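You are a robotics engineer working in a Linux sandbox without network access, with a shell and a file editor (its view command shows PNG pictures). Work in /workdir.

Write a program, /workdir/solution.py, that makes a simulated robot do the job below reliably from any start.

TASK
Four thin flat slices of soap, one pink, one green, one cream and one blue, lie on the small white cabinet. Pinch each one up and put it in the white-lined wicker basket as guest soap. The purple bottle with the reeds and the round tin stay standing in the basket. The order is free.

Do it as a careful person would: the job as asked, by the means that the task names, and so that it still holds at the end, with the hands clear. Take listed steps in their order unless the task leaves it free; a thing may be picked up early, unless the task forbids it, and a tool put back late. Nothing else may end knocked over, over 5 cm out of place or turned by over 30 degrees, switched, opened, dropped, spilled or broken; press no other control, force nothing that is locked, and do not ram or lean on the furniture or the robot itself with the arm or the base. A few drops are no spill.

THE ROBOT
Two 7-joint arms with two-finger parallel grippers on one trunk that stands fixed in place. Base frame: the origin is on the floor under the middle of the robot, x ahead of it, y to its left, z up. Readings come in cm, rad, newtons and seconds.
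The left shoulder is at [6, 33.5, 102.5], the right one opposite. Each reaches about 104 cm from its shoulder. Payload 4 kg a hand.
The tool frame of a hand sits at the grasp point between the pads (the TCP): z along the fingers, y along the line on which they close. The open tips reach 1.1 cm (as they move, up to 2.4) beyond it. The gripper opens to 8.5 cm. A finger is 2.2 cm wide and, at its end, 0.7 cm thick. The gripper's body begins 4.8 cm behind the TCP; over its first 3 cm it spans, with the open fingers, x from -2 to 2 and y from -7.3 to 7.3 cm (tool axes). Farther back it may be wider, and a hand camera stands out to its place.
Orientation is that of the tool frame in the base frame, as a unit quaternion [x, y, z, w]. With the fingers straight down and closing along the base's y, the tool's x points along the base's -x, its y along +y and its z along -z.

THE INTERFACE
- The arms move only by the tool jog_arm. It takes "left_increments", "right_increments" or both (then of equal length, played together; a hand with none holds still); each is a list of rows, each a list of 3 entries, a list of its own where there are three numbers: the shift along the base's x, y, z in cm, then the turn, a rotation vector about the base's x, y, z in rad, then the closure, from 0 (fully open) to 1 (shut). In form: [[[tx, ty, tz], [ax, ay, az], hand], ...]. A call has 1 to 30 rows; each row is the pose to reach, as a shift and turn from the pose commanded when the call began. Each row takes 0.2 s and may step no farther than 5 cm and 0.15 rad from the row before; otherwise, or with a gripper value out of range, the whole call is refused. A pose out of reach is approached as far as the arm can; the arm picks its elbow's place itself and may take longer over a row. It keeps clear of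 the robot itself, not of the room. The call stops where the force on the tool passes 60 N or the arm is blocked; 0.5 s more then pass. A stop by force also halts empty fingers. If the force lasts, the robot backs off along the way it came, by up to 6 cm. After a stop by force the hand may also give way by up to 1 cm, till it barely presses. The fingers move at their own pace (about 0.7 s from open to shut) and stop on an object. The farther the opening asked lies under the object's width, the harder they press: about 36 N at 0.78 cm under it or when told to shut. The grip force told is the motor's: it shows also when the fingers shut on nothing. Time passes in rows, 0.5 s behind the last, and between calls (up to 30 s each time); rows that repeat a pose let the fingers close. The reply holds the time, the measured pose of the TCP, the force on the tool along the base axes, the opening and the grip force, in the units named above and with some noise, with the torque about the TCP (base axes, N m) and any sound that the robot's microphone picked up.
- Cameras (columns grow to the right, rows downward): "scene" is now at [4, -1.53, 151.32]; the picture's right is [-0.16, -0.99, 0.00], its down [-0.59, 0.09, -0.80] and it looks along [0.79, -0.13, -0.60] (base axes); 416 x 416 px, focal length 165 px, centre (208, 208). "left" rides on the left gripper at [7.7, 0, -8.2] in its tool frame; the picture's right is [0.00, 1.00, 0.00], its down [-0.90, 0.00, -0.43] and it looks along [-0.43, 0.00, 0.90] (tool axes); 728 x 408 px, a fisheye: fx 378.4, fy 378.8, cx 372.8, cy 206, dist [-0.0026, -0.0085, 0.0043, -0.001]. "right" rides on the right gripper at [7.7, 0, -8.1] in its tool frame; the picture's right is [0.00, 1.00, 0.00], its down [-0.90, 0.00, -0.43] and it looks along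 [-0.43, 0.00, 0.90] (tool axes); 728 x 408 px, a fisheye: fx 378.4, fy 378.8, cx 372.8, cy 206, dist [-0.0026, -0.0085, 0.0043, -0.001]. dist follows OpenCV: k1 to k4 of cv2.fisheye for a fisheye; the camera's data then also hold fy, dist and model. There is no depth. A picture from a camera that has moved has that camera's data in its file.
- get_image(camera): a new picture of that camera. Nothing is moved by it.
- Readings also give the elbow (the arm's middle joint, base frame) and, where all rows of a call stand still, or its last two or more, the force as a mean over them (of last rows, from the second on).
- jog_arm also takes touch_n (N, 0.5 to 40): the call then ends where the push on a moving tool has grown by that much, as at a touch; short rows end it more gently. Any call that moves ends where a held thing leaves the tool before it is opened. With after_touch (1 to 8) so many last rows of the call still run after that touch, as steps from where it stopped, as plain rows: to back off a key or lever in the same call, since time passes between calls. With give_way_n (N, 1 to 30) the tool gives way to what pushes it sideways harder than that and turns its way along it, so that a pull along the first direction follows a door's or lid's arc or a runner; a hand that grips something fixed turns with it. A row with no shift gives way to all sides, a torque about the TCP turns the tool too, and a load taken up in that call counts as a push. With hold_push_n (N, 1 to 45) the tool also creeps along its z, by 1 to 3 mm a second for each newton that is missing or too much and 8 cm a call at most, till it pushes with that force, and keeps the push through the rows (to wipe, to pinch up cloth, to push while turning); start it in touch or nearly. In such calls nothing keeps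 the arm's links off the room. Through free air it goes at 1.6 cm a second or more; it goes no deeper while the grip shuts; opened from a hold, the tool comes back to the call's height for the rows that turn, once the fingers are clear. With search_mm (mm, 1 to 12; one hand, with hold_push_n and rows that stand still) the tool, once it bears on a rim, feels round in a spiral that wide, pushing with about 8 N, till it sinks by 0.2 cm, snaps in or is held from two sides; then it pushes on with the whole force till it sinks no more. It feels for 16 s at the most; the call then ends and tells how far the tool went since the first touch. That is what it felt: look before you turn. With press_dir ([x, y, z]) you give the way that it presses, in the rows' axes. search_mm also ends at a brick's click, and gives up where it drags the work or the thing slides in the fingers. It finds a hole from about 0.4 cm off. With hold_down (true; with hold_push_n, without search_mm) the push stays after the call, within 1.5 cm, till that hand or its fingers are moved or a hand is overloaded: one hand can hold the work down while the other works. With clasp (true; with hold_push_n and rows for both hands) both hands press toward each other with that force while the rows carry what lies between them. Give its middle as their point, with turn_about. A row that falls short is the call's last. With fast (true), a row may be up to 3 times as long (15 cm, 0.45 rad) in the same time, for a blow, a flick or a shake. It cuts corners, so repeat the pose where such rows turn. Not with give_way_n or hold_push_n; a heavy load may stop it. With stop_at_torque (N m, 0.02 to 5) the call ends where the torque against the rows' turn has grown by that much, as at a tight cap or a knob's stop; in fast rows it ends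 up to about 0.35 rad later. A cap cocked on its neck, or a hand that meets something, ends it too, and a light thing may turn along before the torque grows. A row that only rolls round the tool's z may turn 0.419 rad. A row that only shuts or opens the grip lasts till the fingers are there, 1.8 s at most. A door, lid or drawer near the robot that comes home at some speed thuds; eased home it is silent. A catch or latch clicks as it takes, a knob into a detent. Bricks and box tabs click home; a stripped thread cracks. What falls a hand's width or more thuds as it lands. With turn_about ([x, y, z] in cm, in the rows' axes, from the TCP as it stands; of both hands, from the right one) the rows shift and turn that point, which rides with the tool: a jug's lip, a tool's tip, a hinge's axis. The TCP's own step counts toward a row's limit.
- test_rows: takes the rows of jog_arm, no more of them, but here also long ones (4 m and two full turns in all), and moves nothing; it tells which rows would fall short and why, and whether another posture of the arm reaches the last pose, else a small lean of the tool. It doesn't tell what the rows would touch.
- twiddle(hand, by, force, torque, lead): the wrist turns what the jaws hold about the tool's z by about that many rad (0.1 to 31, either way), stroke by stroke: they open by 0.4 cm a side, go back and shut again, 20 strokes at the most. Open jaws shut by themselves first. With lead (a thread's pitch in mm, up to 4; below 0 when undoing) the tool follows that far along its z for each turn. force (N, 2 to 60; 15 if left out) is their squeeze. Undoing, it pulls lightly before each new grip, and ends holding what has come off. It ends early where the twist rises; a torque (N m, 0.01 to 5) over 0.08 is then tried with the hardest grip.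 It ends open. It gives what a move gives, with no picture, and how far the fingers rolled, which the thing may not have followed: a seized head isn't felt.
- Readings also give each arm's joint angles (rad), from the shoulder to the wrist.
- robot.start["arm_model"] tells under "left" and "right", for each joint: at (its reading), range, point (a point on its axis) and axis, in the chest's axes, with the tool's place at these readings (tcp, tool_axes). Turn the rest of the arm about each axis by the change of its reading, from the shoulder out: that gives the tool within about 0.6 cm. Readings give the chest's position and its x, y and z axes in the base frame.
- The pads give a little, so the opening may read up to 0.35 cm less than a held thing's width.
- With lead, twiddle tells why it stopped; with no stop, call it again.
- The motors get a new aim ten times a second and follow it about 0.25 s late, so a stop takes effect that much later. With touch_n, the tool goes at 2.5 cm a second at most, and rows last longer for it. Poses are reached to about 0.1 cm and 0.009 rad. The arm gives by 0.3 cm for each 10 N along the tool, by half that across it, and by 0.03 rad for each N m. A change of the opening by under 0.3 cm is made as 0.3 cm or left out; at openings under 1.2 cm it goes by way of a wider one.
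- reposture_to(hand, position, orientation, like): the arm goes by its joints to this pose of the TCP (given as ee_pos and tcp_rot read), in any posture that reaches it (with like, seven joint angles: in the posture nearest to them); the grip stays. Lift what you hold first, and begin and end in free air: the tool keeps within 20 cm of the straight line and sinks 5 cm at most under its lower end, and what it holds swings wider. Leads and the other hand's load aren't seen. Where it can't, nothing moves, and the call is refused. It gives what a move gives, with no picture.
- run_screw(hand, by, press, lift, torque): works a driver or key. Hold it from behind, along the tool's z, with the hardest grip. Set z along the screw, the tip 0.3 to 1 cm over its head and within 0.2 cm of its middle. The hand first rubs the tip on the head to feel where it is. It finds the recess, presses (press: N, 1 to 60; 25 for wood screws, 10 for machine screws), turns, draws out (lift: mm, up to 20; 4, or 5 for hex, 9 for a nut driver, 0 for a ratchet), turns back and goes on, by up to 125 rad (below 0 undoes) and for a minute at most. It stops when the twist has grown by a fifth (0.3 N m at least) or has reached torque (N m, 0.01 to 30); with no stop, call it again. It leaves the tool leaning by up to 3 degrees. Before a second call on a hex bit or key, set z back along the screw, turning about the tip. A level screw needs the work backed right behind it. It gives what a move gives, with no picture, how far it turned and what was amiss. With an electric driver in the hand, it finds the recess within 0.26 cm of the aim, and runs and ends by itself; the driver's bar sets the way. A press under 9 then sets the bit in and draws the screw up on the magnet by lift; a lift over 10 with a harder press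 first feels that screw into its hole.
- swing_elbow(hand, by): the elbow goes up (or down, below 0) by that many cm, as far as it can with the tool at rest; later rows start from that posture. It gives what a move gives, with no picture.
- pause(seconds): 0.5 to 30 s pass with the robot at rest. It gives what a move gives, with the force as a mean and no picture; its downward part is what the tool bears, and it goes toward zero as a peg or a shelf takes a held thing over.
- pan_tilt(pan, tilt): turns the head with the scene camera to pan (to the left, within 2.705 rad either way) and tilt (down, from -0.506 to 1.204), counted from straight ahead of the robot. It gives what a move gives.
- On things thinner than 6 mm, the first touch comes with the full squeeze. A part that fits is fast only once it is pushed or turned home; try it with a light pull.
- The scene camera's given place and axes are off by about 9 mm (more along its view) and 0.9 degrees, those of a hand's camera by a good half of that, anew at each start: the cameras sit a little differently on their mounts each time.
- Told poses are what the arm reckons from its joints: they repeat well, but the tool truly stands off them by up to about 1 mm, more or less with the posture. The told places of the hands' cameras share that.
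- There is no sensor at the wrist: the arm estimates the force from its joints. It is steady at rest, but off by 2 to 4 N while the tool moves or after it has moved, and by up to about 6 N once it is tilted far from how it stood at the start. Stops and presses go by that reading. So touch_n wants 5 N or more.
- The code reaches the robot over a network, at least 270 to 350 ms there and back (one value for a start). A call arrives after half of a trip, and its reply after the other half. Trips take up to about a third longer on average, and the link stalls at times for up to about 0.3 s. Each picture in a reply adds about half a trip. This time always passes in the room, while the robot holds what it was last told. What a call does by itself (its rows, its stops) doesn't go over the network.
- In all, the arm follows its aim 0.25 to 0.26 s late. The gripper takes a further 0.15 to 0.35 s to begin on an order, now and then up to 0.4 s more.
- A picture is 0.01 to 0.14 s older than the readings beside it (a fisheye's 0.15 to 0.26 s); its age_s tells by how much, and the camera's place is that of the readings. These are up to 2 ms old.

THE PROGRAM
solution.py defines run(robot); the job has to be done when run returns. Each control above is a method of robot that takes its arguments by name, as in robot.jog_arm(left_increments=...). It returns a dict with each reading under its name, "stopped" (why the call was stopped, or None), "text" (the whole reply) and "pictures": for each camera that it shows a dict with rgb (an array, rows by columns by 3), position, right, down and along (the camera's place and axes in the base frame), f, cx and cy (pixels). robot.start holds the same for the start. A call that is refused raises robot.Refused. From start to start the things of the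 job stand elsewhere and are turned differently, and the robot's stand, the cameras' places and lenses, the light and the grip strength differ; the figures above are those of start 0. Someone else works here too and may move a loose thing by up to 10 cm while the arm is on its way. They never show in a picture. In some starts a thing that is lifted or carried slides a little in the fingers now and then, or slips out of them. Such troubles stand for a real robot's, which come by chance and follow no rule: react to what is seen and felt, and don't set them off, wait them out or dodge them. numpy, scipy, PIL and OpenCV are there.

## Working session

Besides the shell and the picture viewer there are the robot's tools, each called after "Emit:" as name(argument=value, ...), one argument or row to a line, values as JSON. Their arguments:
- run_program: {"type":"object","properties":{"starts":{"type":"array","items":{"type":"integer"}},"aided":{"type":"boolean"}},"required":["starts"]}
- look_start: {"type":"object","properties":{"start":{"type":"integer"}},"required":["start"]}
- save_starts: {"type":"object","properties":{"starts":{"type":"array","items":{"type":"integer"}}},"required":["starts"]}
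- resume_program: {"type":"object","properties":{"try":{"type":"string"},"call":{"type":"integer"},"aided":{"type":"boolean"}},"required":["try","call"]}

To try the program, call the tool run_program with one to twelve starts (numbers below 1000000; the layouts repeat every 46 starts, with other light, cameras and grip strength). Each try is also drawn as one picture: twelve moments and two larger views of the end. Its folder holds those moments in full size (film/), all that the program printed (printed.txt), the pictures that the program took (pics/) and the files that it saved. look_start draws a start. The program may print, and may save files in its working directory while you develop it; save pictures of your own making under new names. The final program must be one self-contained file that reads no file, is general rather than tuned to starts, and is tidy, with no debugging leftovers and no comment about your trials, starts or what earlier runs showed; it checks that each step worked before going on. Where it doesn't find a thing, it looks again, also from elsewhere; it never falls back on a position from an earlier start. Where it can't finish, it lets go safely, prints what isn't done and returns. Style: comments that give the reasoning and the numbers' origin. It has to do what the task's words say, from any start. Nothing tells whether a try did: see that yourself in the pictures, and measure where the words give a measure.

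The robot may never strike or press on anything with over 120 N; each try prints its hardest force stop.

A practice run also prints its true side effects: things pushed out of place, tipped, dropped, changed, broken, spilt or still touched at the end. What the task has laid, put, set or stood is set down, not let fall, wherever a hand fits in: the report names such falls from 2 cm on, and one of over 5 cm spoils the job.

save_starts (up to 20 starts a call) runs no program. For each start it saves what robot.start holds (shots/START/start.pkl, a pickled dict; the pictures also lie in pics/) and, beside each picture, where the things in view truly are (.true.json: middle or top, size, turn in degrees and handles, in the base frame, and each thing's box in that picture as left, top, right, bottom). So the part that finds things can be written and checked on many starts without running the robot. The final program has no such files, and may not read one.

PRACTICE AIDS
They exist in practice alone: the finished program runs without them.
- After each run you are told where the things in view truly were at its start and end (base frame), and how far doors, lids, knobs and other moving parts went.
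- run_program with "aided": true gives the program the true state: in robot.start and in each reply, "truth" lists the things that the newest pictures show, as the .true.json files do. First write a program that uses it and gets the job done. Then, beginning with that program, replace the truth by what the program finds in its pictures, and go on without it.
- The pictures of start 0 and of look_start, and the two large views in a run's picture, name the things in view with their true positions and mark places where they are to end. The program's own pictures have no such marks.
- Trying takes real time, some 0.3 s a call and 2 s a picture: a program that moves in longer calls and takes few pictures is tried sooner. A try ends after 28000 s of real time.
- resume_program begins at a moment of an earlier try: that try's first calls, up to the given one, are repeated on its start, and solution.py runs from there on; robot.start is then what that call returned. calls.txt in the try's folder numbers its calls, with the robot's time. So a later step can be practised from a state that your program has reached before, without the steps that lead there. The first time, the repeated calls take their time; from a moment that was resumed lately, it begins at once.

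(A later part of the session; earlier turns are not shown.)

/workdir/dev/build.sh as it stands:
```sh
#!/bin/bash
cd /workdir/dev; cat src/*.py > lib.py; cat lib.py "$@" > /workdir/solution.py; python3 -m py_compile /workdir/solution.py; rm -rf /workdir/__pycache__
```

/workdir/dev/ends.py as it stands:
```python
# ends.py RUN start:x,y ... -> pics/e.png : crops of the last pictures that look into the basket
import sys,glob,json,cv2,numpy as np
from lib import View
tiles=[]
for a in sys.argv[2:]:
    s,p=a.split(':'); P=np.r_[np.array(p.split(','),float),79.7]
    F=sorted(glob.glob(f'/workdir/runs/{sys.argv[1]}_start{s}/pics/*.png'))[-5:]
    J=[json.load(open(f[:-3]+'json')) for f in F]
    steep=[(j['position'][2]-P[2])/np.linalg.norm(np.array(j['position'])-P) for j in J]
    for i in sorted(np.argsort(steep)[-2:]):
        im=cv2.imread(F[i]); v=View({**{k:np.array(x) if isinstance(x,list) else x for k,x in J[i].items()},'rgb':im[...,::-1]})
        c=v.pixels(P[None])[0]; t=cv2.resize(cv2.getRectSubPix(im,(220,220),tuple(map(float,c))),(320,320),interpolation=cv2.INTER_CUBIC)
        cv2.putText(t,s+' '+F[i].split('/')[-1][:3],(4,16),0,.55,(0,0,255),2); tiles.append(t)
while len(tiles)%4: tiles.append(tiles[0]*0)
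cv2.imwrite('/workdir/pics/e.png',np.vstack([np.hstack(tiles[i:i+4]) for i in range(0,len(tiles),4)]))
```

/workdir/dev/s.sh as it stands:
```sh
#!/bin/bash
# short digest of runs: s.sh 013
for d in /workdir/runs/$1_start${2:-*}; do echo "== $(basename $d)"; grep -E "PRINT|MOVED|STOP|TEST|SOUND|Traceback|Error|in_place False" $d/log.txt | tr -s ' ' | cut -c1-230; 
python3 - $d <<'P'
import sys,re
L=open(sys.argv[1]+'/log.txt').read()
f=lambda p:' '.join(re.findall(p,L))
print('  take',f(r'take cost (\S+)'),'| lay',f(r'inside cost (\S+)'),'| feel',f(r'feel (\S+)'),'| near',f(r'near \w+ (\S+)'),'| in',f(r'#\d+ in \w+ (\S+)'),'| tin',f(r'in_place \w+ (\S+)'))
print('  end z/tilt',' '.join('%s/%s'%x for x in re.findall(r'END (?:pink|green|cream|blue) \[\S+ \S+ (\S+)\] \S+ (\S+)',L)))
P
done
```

Emit:
run_program(
  starts=[32204,32211,41402,41410,41414,41419,41425,41428,41431,41433],
)

```text
start 32204: the program ran to its end; ended at 495 s after 234 calls; force stops 0; side effects: none; picture: runs/028_start32204/film.png
truly, at the start (base frame, cm): soap end middle [85.6, -15.4, 78.7], turned 114.0 degrees; soap end middle [75.4, -17.5, 78.7], turned -31.0 degrees; soap end middle [77.7, -9.5, 78.7], turned -77.0 degrees; soap end middle [83.2, 16.7, 78.7], turned 90.0 degrees
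truly, at the end (base frame, cm): soap end middle [87.0, 10.8, 79.2], turned -79.0 degrees; soap end middle [90.3, 9.5, 79.2], turned -87.0 degrees; soap end middle [87.3, 11.1, 80.2], turned 107.0 degrees; soap end middle [91.0, 9.7, 80.2], turned 108.0 degrees; hair band middle [65.8, 54.5, 85.0], its own corners [[62.5, 54.3, 75.0], [66.7, 54.0, 74.6], [68.7, 55.8, 78.0], [64.2, 55.6, 77.5]], 11% lying open; sweatshirt middle [76.9, 61.8, 98.8], its own corners (two of the hem, then the upper outer ends) [[65.8, 74.8, 58.0], [88.8, 48.5, 69.1], [90.8, 70.3, 127.8], [79.2, 80.3, 126.9]], the middle of its top edge [83.8, 73.8, 127.8], 25% lying open; basin tap lever middle [85.0, -54.8, 92.1], turned to -0.0 degrees (shut 0.0, open 25.0)
truly, parts that move: basin tap lever turns from 0 (shut) to 25 (open) degrees: -0 at the start, -0 to -0 on the way, -0 at the end; pop-up plug slides from 0 (shut) to 11 (open) mm: -0 at the start, -0 to -0 on the way, -0 at the end
495 All four are in the basket.

start 32211: the program ran to its end; ended at 410 s after 190 calls; force stops 0; side effects: none; picture: runs/028_start32211/film.png
truly, at the start (base frame, cm): soap end middle [71.3, -18.8, 78.7], turned 53.0 degrees; wicker basket top [70.8, -0.5, 78.7], turned 0.0 degrees; soap end middle [64.8, -23.0, 78.7], turned 90.0 degrees; soap end middle [79.2, -15.2, 78.7], turned -63.0 degrees; soap end middle [68.3, 11.7, 78.7], turned 90.0 degrees; diffuser flower middle [74.4, -5.6, 88.9], turned -20.0 degrees; diffuser reed middle [74.0, -4.9, 89.6], turned -65.0 degrees; diffuser reed middle [74.0, -4.2, 89.8], turned -110.0 degrees
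truly, at the end (base frame, cm): wicker basket top [70.8, -0.5, 78.7], turned 0.0 degrees; soap end middle [72.6, 6.1, 79.2], turned 79.0 degrees; soap end middle [72.6, 5.4, 80.2], turned -11.0 degrees; soap end middle [75.7, 4.1, 80.2], turned 79.0 degrees; hair band middle [55.8, 49.5, 85.0], its own corners [[52.5, 49.3, 75.0], [56.7, 49.0, 74.6], [58.7, 50.8, 78.0], [54.2, 50.6, 77.5]], 11% lying open; sweatshirt middle [66.9, 56.8, 98.8], its own corners (two of the hem, then the upper outer ends) [[55.8, 69.8, 58.0], [78.8, 43.5, 69.1], [80.8, 65.3, 127.8], [69.2, 75.3, 126.9]], the middle of its top edge [73.8, 68.8, 127.8], 25% lying open; basin tap lever middle [75.0, -59.8, 92.1], turned to -0.0 degrees (shut 0.0, open 25.0); toothbrush middle [80.7, -46.9, 89.9], turned -23.0 degrees; tap head middle [79.3, -59.8, 90.9], turned to -0.0 degrees (shut -40.0, open 40.0); toothbrush middle [81.5, -43.1, 90.0], turned -59.0 degrees; toothbrush middle [82.5, -46.9, 89.8], turned 29.0 degrees; tongue cleaner middle [82.7, -42.0, 91.3], turned 1.0 degrees; toothbrush holder middle [80.2, -44.5, 84.9], turned 0.0 degrees; patterned tin middle [69.8, 1.0, 82.9], turned -12.0 degrees; pop-up plug middle [63.9, -59.5, 71.7], slid to -0.0 (shut 0.0, open 1.1); soap pump middle [79.4, -68.6, 93.5], slid to -0.0 (shut 0.0, open 1.1)
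truly, parts that move: basin tap lever turns from 0 (shut) to 25 (open) degrees: -0 at the start, -0 to -0 on the way, -0 at the end; tap head turns from -40 (shut) to 40 (open) degrees: -0 at the start, -0 to -0 on the way, -0 at the end; pop-up plug slides from 0 (shut) to 11 (open) mm: -0 at the start, -0 to -0 on the way, -0 at the end; soap pump slides from 0 (shut) to 11 (open) mm: -0 at the start, -0 to -0 on the way, -0 at the end
409 All four are in the basket.

start 41402: the program ran to its end; ended at 473 s after 227 calls; force stops 0; side effects: none; picture: runs/028_start41402/film.png
truly, at the start (base frame, cm): soap end middle [91.4, -18.2, 78.7], turned 117.0 degrees; soap end middle [77.2, -12.7, 78.7], turned -179.0 degrees; soap end middle [89.1, -9.8, 78.7], turned -13.0 degrees; soap end middle [84.2, 16.7, 78.7], turned 90.0 degrees
truly, at the end (base frame, cm): soap end middle [87.6, 10.7, 80.0], turned -78.0 degrees; soap end middle [91.7, 9.1, 79.2], turned -112.0 degrees; soap end middle [92.2, 9.2, 81.2], turned 73.0 degrees; soap end middle [91.4, 9.4, 80.2], turned 98.0 degrees; hair band middle [65.8, 54.5, 85.0], its own corners [[62.5, 54.3, 75.0], [66.7, 54.0, 74.6], [68.7, 55.8, 78.0], [64.2, 55.6, 77.5]], 11% lying open; sweatshirt middle [76.9, 61.8, 98.8], its own corners (two of the hem, then the upper outer ends) [[65.8, 74.8, 58.0], [88.8, 48.5, 69.1], [90.8, 70.3, 127.8], [79.2, 80.3, 126.9]], the middle of its top edge [83.8, 73.8, 127.8], 25% lying open; basin tap lever middle [85.0, -54.8, 92.1], turned to -0.0 degrees (shut 0.0, open 25.0)
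truly, parts that move: basin tap lever turns from 0 (shut) to 25 (open) degrees: -0 at the start, -0 to -0 on the way, -0 at the end; pop-up plug slides from 0 (shut) to 11 (open) mm: -0 at the start, -0 to -0 on the way, -0 at the end
473 All four are in the basket.

start 41410: the program ran to its end; ended at 394 s after 188 calls; force stops 0; side effects: none; picture: runs/028_start41410/film.png
truly, at the start (base frame, cm): soap end middle [72.8, -11.1, 78.7], turned -87.0 degrees; wicker basket top [60.5, 9.5, 78.7], turned 0.0 degrees; soap end middle [59.1, -13.1, 78.7], turned 164.0 degrees; soap end middle [66.9, -4.3, 78.7], turned -14.0 degrees; soap end middle [58.0, 21.7, 78.7], turned 90.0 degrees; diffuser flower middle [64.1, 4.4, 88.9], turned -20.0 degrees; diffuser reed middle [64.1, 6.3, 90.0], turned -155.0 degrees; diffuser reed middle [63.7, 5.8, 89.8], turned -110.0 degrees; patterned tin middle [59.5, 11.0, 82.9], turned -12.0 degrees; diffuser reed middle [64.8, 6.3, 90.2], turned 160.0 degrees; diffuser reed middle [63.7, 5.1, 89.6], turned -65.0 degrees; diffuser reed middle [64.9, 4.7, 90.8], turned 25.0 degrees; diffuser reed middle [65.3, 5.8, 90.4], turned 115.0 degrees; diffuser reed middle [65.3, 5.2, 90.6], turned 70.0 degrees; wicker basket middle [60.5, 9.5, 82.6], turned 3.0 degrees; reed diffuser bottle middle [64.5, 5.5, 84.1], turned -20.0 degrees
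truly, at the end (base frame, cm): soap end middle [58.5, 16.2, 79.2], turned 156.0 degrees; wicker basket top [60.5, 9.5, 78.7], turned 0.0 degrees; soap end middle [64.5, 15.1, 80.2], turned -7.0 degrees; basin tap lever middle [65.0, -49.8, 92.1], turned to -0.0 degrees (shut 0.0, open 25.0); sweatshirt middle [56.9, 66.8, 98.8], its own corners (two of the hem, then the upper outer ends) [[45.8, 79.8, 58.0], [68.8, 53.5, 69.1], [70.8, 75.3, 127.8], [59.2, 85.3, 126.9]], the middle of its top edge [63.8, 78.8, 127.8], 25% lying open; hair band middle [45.8, 59.5, 85.0], its own corners [[42.5, 59.3, 75.0], [46.7, 59.0, 74.6], [48.7, 60.8, 78.0], [44.2, 60.6, 77.5]], 11% lying open; toothbrush middle [70.7, -36.9, 89.9], turned -23.0 degrees; tap head middle [69.3, -49.8, 90.9], turned to -0.0 degrees (shut -40.0, open 40.0); toothbrush middle [72.5, -36.9, 89.8], turned 29.0 degrees; toothbrush middle [71.5, -33.1, 90.0], turned -59.0 degrees; tongue cleaner middle [72.7, -32.0, 91.3], turned 1.0 degrees; soap pump middle [69.4, -58.6, 93.5], slid to -0.0 (shut 0.0, open 1.1); toothbrush holder middle [70.2, -34.5, 84.9], turned 0.0 degrees; empty toothpaste tube middle [72.2, -42.5, 87.5], turned -90.0 degrees; soap dispenser middle [69.8, -58.6, 85.7], turned -90.0 degrees; pop-up plug middle [53.9, -49.5, 71.7], slid to -0.0 (shut 0.0, open 1.1)
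truly, parts that move: basin tap lever turns from 0 (shut) to 25 (open) degrees: -0 at the start, -0 to -0 on the way, -0 at the end; tap head turns from -40 (shut) to 40 (open) degrees: -0 at the start, -0 to -0 on the way, -0 at the end; soap pump slides from 0 (shut) to 11 (open) mm: -0 at the start, -0 to -0 on the way, -0 at the end; pop-up plug slides from 0 (shut) to 11 (open) mm: -0 at the start, -0 to -0 on the way, -0 at the end
394 All four are in the basket.

start 41414: the program ran to its end; ended at 438 s after 202 calls; force stops 0; side effects: none; picture: runs/028_start41414/film.png
truly, at the start (base frame, cm): soap end middle [86.8, -23.2, 78.7], turned -176.0 degrees; soap end middle [70.9, -18.6, 78.7], turned 62.0 degrees; soap end middle [77.7, -15.6, 78.7], turned -114.0 degrees; soap end middle [79.2, 11.7, 78.7], turned 90.0 degrees
truly, at the end (base frame, cm): soap end middle [82.1, 6.5, 79.2], turned 91.0 degrees; soap end middle [85.9, 5.5, 80.2], turned -9.0 degrees; soap end middle [86.2, 5.1, 81.2], turned -103.0 degrees; soap end middle [86.6, 5.1, 79.2], turned 96.0 degrees; hair band middle [60.8, 49.5, 85.0], its own corners [[57.5, 49.3, 75.0], [61.7, 49.0, 74.6], [63.7, 50.8, 78.0], [59.2, 50.6, 77.5]], 11% lying open; sweatshirt middle [71.9, 56.8, 98.8], its own corners (two of the hem, then the upper outer ends) [[60.8, 69.8, 58.0], [83.8, 43.5, 69.1], [85.8, 65.3, 127.8], [74.2, 75.3, 126.9]], the middle of its top edge [78.8, 68.8, 127.8], 25% lying open; basin tap lever middle [80.0, -59.8, 92.1], turned to -0.0 degrees (shut 0.0, open 25.0); toothbrush middle [85.7, -46.9, 89.9], turned -23.0 degrees
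truly, parts that move: basin tap lever turns from 0 (shut) to 25 (open) degrees: -0 at the start, -0 to -0 on the way, -0 at the end; tap head turns from -40 (shut) to 40 (open) degrees: -0 at the start, -0 to -0 on the way, -0 at the end
437 All four are in the basket.

start 41419: the program ran to its end; ended at 521 s after 236 calls; force stops 0; side effects: none; picture: runs/028_start41419/film.png
truly, at the start (base frame, cm): soap end middle [77.8, -10.6, 78.7], turned 144.0 degrees; soap end middle [70.3, -12.4, 78.7], turned -108.0 degrees; soap end middle [84.4, -11.2, 78.7], turned 143.0 degrees; soap end middle [78.4, 16.7, 78.7], turned 90.0 degrees
truly, at the end (base frame, cm): soap end middle [83.3, 11.3, 80.7], turned -96.0 degrees; soap end middle [82.5, 11.6, 79.2], turned -177.0 degrees; soap end middle [86.0, 9.9, 80.2], turned 69.0 degrees; hair band middle [60.8, 54.5, 85.0], its own corners [[57.5, 54.3, 75.0], [61.7, 54.0, 74.6], [63.7, 55.8, 78.0], [59.2, 55.6, 77.5]], 11% lying open; sweatshirt middle [71.9, 61.8, 98.8], its own corners (two of the hem, then the upper outer ends) [[60.8, 74.8, 58.0], [83.8, 48.5, 69.1], [85.8, 70.3, 127.8], [74.2, 80.3, 126.9]], the middle of its top edge [78.8, 73.8, 127.8], 25% lying open; basin tap lever middle [80.0, -54.8, 92.1], turned to -0.0 degrees (shut 0.0, open 25.0); toothbrush middle [85.7, -41.9, 89.9], turned -23.0 degrees; tap head middle [84.3, -54.8, 90.9], turned to -0.0 degrees (shut -40.0, open 40.0); toothbrush middle [86.5, -38.1, 90.0], turned -59.0 degrees
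truly, parts that move: basin tap lever turns from 0 (shut) to 25 (open) degrees: -0 at the start, -0 to -0 on the way, -0 at the end; tap head turns from -40 (shut) to 40 (open) degrees: -0 at the start, -0 to -0 on the way, -0 at the end; pop-up plug slides from 0 (shut) to 11 (open) mm: -0 at the start, -0 to -0 on the way, -0 at the end
521 All four are in the basket.

start 41425: the program ran to its end; ended at 393 s after 183 calls; force stops 0; side effects: none; picture: runs/028_start41425/film.png
truly, at the start (base frame, cm): soap end middle [69.1, 53.8, 78.7], turned -28.0 degrees; soap end middle [76.4, 54.1, 78.7], turned -26.0 degrees; soap end middle [61.9, 44.6, 78.7], turned 111.0 degrees; soap end middle [47.2, 70.8, 78.7], turned 135.0 degrees; diffuser flower middle [63.8, 62.9, 88.9], turned 25.0 degrees; diffuser reed middle [62.5, 63.6, 89.8], turned -65.0 degrees; diffuser reed middle [62.5, 64.2, 90.0], turned -110.0 degrees; diffuser reed middle [63.0, 63.2, 89.6], turned -20.0 degrees; diffuser reed middle [64.2, 63.7, 90.8], turned 70.0 degrees; diffuser reed middle [64.1, 64.3, 90.6], turned 115.0 degrees; diffuser reed middle [63.7, 64.8, 90.4], turned 160.0 degrees; patterned tin middle [55.9, 64.3, 82.9], turned 33.0 degrees; wicker basket middle [57.6, 64.0, 82.6], turned 48.0 degrees; reed diffuser bottle middle [63.3, 64.0, 84.1], turned 25.0 degrees
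truly, at the end (base frame, cm): wicker basket top [57.6, 64.0, 78.7], turned 45.0 degrees; sweatshirt middle [10.7, 98.1, 98.8], its own corners (two of the hem, then the upper outer ends) [[-6.3, 99.4, 58.0], [28.5, 97.0, 69.1], [14.5, 113.9, 127.8], [-0.7, 112.8, 126.9]], the middle of its top edge [7.1, 111.4, 127.8], 25% lying open; hair band middle [8.0, 85.1, 85.0], its own corners [[5.8, 82.6, 75.0], [9.0, 85.3, 74.6], [9.2, 88.0, 78.0], [6.1, 84.7, 77.5]], 11% lying open; spotted scarf middle [13.4, 90.4, 72.3], its own corners [[10.1, 85.8, 49.8], [15.8, 92.3, 49.3], [17.1, 94.6, 53.1], [10.2, 89.2, 52.9]], 3% lying open; patterned tin middle [55.9, 64.3, 82.9], turned 33.0 degrees; dressing gown middle [4.1, 109.9, 104.4], turned 45.0 degrees; diffuser flower middle [63.8, 62.9, 88.9], turned 25.0 degrees; knitted scarf middle [19.6, 96.6, 71.5], its own corners [[18.0, 94.3, 47.3], [21.8, 98.0, 47.3], [22.1, 99.1, 51.5], [17.4, 96.2, 51.6]], 4% lying open
392 All four are in the basket.

start 41428: the program ran to its end; ended at 441 s after 207 calls; force stops 0; side effects: none; picture: runs/028_start41428/film.png
truly, at the start (base frame, cm): soap end middle [87.5, -16.7, 78.7], turned 174.0 degrees; soap end middle [85.6, -9.6, 78.7], turned -16.0 degrees; soap end middle [78.5, -16.2, 78.7], turned 138.0 degrees; soap end middle [84.2, 17.8, 78.7], turned -180.0 degrees
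truly, at the end (base frame, cm): soap end middle [88.0, 9.9, 80.2], turned 89.0 degrees; soap end middle [85.3, 9.2, 79.8], turned 87.0 degrees; soap end middle [84.5, 11.6, 79.2], turned 7.0 degrees; hair band middle [65.8, 54.5, 85.0], its own corners [[62.5, 54.3, 75.0], [66.7, 54.0, 74.6], [68.7, 55.8, 78.0], [64.2, 55.6, 77.5]], 11% lying open; sweatshirt middle [76.9, 61.8, 98.8], its own corners (two of the hem, then the upper outer ends) [[65.8, 74.8, 58.0], [88.8, 48.5, 69.1], [90.8, 70.3, 127.8], [79.2, 80.3, 126.9]], the middle of its top edge [83.8, 73.8, 127.8], 25% lying open; basin tap lever middle [85.0, -54.8, 92.1], turned to -0.0 degrees (shut 0.0, open 25.0)
truly, parts that move: basin tap lever turns from 0 (shut) to 25 (open) degrees: -0 at the start, -0 to -0 on the way, -0 at the end
441 All four are in the basket.

start 41431: the program ran to its end; ended at 603 s after 268 calls; force stops 0; side effects: none; picture: runs/028_start41431/film.png
truly, at the start (base frame, cm): soap end middle [88.8, -16.7, 78.7], turned -148.0 degrees; soap end middle [88.9, -10.8, 78.7], turned -91.0 degrees; soap end middle [84.8, -10.0, 78.7], turned -95.0 degrees; soap end middle [82.8, 16.7, 78.7], turned 90.0 degrees
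truly, at the end (base frame, cm): soap end middle [90.8, 9.3, 80.2], turned -100.0 degrees; soap end middle [86.6, 9.5, 80.2], turned 98.0 degrees; soap end middle [87.3, 10.6, 79.2], turned -81.0 degrees; soap end middle [90.4, 10.0, 79.2], turned 105.0 degrees; hair band middle [65.8, 54.5, 85.0], its own corners [[62.5, 54.3, 75.0], [66.7, 54.0, 74.6], [68.7, 55.8, 78.0], [64.2, 55.6, 77.5]], 11% lying open; sweatshirt middle [76.9, 61.8, 98.8], its own corners (two of the hem, then the upper outer ends) [[65.8, 74.8, 58.0], [88.8, 48.5, 69.1], [90.8, 70.3, 127.8], [79.2, 80.3, 126.9]], the middle of its top edge [83.8, 73.8, 127.8], 25% lying open; basin tap lever middle [85.0, -54.8, 92.1], turned to -0.0 degrees (shut 0.0, open 25.0)
truly, parts that move: basin tap lever turns from 0 (shut) to 25 (open) degrees: -0 at the start, -0 to -0 on the way, -0 at the end
602 All four are in the basket.

start 41433: the program ran to its end; ended at 475 s after 220 calls; force stops 0; side effects: none; picture: runs/028_start41433/film.png
truly, at the start (base frame, cm): soap end middle [84.8, -21.3, 78.7], turned 28.0 degrees; wicker basket top [79.8, -0.5, 78.7], turned 0.0 degrees; soap end middle [76.7, -16.6, 78.7], turned -13.0 degrees; soap end middle [82.5, -15.1, 78.7], turned -110.0 degrees; soap end middle [77.3, 11.7, 78.7], turned 90.0 degrees
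truly, at the end (base frame, cm): soap end middle [84.8, 4.8, 80.2], turned 81.0 degrees; wicker basket top [79.8, -0.5, 78.7], turned 0.0 degrees; soap end middle [82.0, 6.3, 80.2], turned -90.0 degrees; soap end middle [81.1, 6.4, 79.2], turned -92.0 degrees; soap end middle [84.3, 4.8, 79.2], turned 90.0 degrees; hair band middle [60.8, 49.5, 85.0], its own corners [[57.5, 49.3, 75.0], [61.7, 49.0, 74.6], [63.7, 50.8, 78.0], [59.2, 50.6, 77.5]], 11% lying open; sweatshirt middle [71.9, 56.8, 98.8], its own corners (two of the hem, then the upper outer ends) [[60.8, 69.8, 58.0], [83.8, 43.5, 69.1], [85.8, 65.3, 127.8], [74.2, 75.3, 126.9]], the middle of its top edge [78.8, 68.8, 127.8], 25% lying open; basin tap lever middle [80.0, -59.8, 92.1], turned to -0.0 degrees (shut 0.0, open 25.0); toothbrush middle [85.7, -46.9, 89.9], turned -23.0 degrees
truly, parts that move: basin tap lever turns from 0 (shut) to 25 (open) degrees: -0 at the start, -0 to -0 on the way, -0 at the end; tap head turns from -40 (shut) to 40 (open) degrees: -0 at the start, -0 to -0 on the way, -0 at the end; pop-up plug slides from 0 (shut) to 11 (open) mm: -0 at the start, -0 to -0 on the way, -0 at the end
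475 All four are in the basket.
```

```bash
cd /workdir/dev; ./s.sh 028 | grep -vE "end z|All four" | cut -c1-260; python3 ends.py 028 32211:73,5 41410:62,15 41419:84,10 41425:55,70 41428:86,10 41402:90,10
```

```text
== 028_start32204
  take 0.13 1.42 0.41 0.14 0.66 0.12 | lay 0.57 1.96 3.61 4.52 | feel -0.06 0.34 -0.07 0.28 -0.03 -0.04 -0.05 0.21 -0.04 -0.01 -0.06 -0.01 | near 0.79 0.80 0.77 0.80 0.57 0.80 | in 0.79 0.80 0.80 0.79 | tin 0.79 0.80 0.58 0.75
== 028_start32211
 254.9 tin_in_place False 0.28
  take 0.00 0.00 0.05 1.08 | lay 0.58 0.98 1.78 2.68 | feel -0.33 -0.59 -0.34 -0.63 -0.20 -0.40 -0.31 0.01 | near 0.80 0.78 0.78 0.79 | in 0.80 0.80 0.81 0.81 | tin 0.84 0.51 0.28 0.69 0.55
== 028_start41402
  take 0.16 1.57 0.58 0.11 2.37 0.10 | lay 0.67 2.19 4.77 5.13 | feel -0.05 -0.05 -0.08 0.01 -0.08 -0.03 -0.07 -0.01 -0.08 -0.05 -0.05 0.13 | near 0.80 0.80 0.79 0.80 0.79 0.66 | in 0.80 0.78 0.26 0.80 | tin 0.78 0.80 0.66 0.78
== 028_start41410
  take 0.00 0.07 0.35 0.44 | lay 0.82 0.84 2.18 2.87 | feel -0.06 -0.27 -0.05 0.07 -0.05 -0.14 -0.05 -0.31 | near 0.70 0.78 0.78 0.80 | in 0.79 0.80 0.80 0.79 | tin 0.63 0.65 0.68 0.62
== 028_start41414
  take 0.35 0.44 0.02 0.21 0.10 | lay 0.44 2.72 5.40 5.41 | feel -0.12 -0.09 -0.16 -0.00 -0.05 -0.31 -0.01 -0.03 -0.16 0.49 | near 0.80 0.80 0.77 0.81 0.81 | in 0.80 0.79 0.81 0.80 | tin 0.77 0.81 0.70 0.82
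== 028_start41419
  take 0.21 0.40 0.44 0.07 0.41 0.07 | lay 0.30 2.59 1.85 3.26 | feel -0.10 0.05 -0.08 0.07 -0.12 -0.03 -0.08 0.59 -0.14 -0.01 -0.06 -0.03 | near 0.77 0.62 0.76 0.75 0.60 0.80 | in 0.80 0.78 0.79 0.80 | tin 0.64 0.57 0.77 0.50
== 028_start41425
  take 0.00 0.00 0.07 0.46 | lay 0.62 1.40 1.73 3.55 | feel -0.06 -0.26 -0.04 0.01 -0.07 0.01 -0.06 0.62 | near 0.74 0.67 0.80 0.78 | in 0.80 0.81 0.81 0.77 | tin 0.73 0.48 0.55 0.57
== 028_start41428
  take 0.16 0.54 1.83 0.95 0.14 | lay 0.56 2.52 4.00 3.96 | feel -0.07 -0.08 -0.08 0.04 -0.08 0.11 -0.04 -0.04 -0.07 -0.19 | near 0.78 0.80 0.81 0.80 0.80 | in 0.71 0.79 0.80 0.68 | tin 0.78 0.80 0.50 0.57
== 028_start41431
  take 1.31 0.12 0.12 1.50 0.13 4.82 0.16 | lay 0.51 2.37 3.37 4.18 | feel -0.28 -0.13 -0.09 0.02 -0.22 -0.11 -0.12 -0.02 -0.23 -0.03 -0.09 -0.00 -0.27 0.38 | near 0.80 0.75 0.81 0.77 0.80 0.79 0.80 | in 0.80 0.77 0.80 0.74 | tin 0.79 0.83 0.69 0.75
== 028_start41433
 260.6 tin_in_place False 0.40
  take 0.17 0.05 0.14 0.37 0.12 | lay 0.33 2.06 2.90 3.13 | feel -0.12 0.05 0.26 -0.02 0.21 -0.23 0.26 -0.03 -0.09 -0.17 | near 0.76 0.81 0.78 0.80 0.80 | in 0.80 0.81 0.80 0.80 | tin 0.68 0.66 0.40 0.71 0.70
```

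View /workdir/pics/e.png

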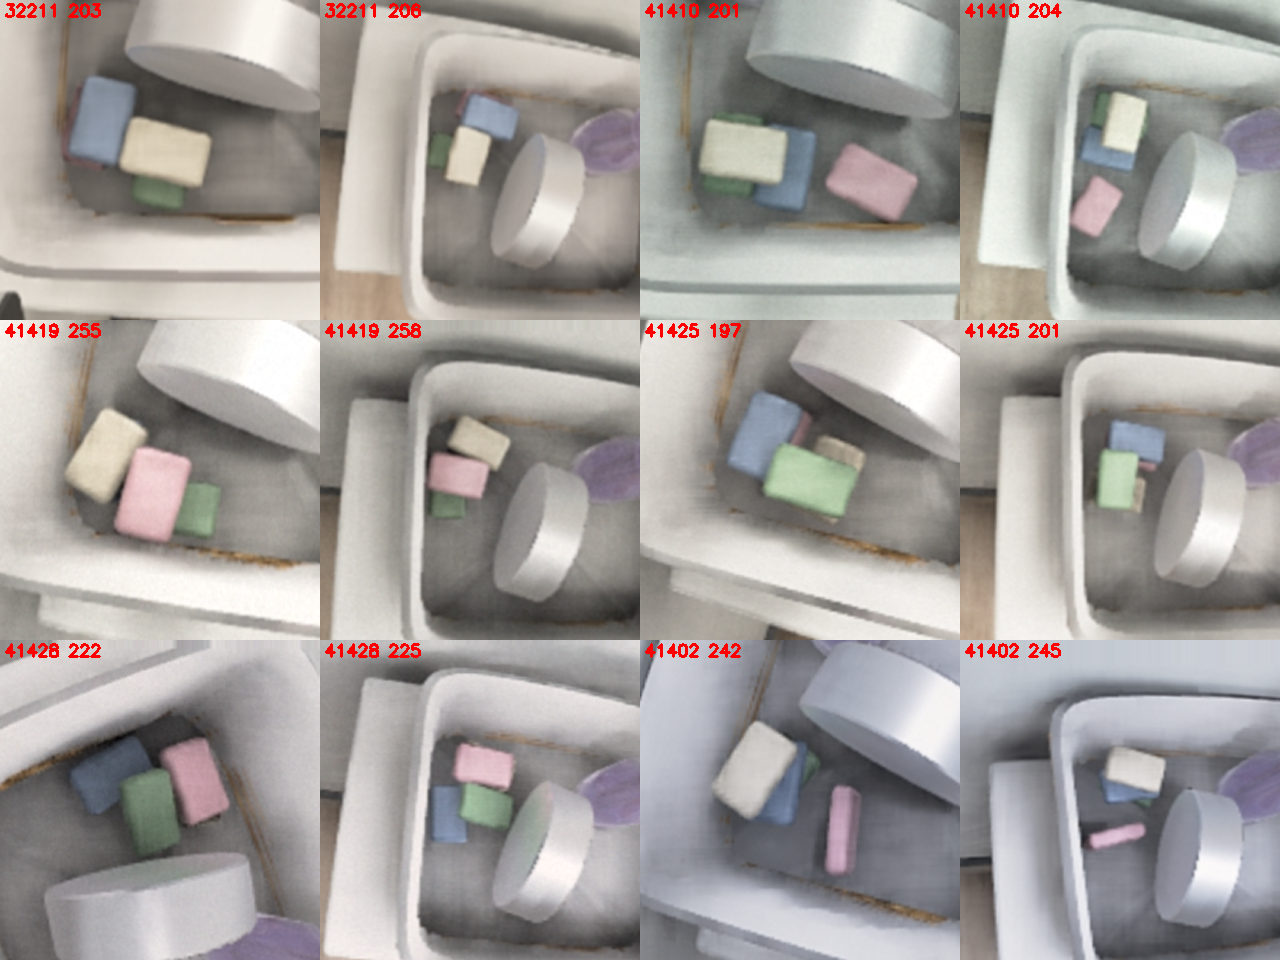

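```bash
cd /workdir/dev; ./build.sh; cd ..; wc -l solution.py; awk 'length>100' solution.py; grep -nEi "truth|open\(|pickle|imwrite|trial|earlier run|start [0-9]|TODO|debug" solution.py; python3 -m pyflakes solution.py 2>&1 | head; tail -12 solution.py; md5sum solution.py
```

```text
1448 solution.py
1396:            todo = [colour for colour in COLOURS
1398:            lost = [colour for colour in todo if colour not in room.slices]
1404:                    blame = [holder.load.colour if holder.load.colour in todo else None]
1410:                elif todo:
1411:                    pinch = self.choose(todo)
python3.13: No module named pyflakes
        left = [colour for colour in COLOURS if not self.room.in_basket(colour)]
        print(f"Not in the basket: {', '.join(left)}." if left else "All four are in the basket.")


def run(robot):
    job = Job(robot)
    try:
        job.work()
    except (Trouble, robot.Refused) as trouble:
        print(f"Cannot go on: {trouble}.")
    finally:
        job.finish()
539a0f9898a9fc0aea386ff2c6295a51  solution.py
```

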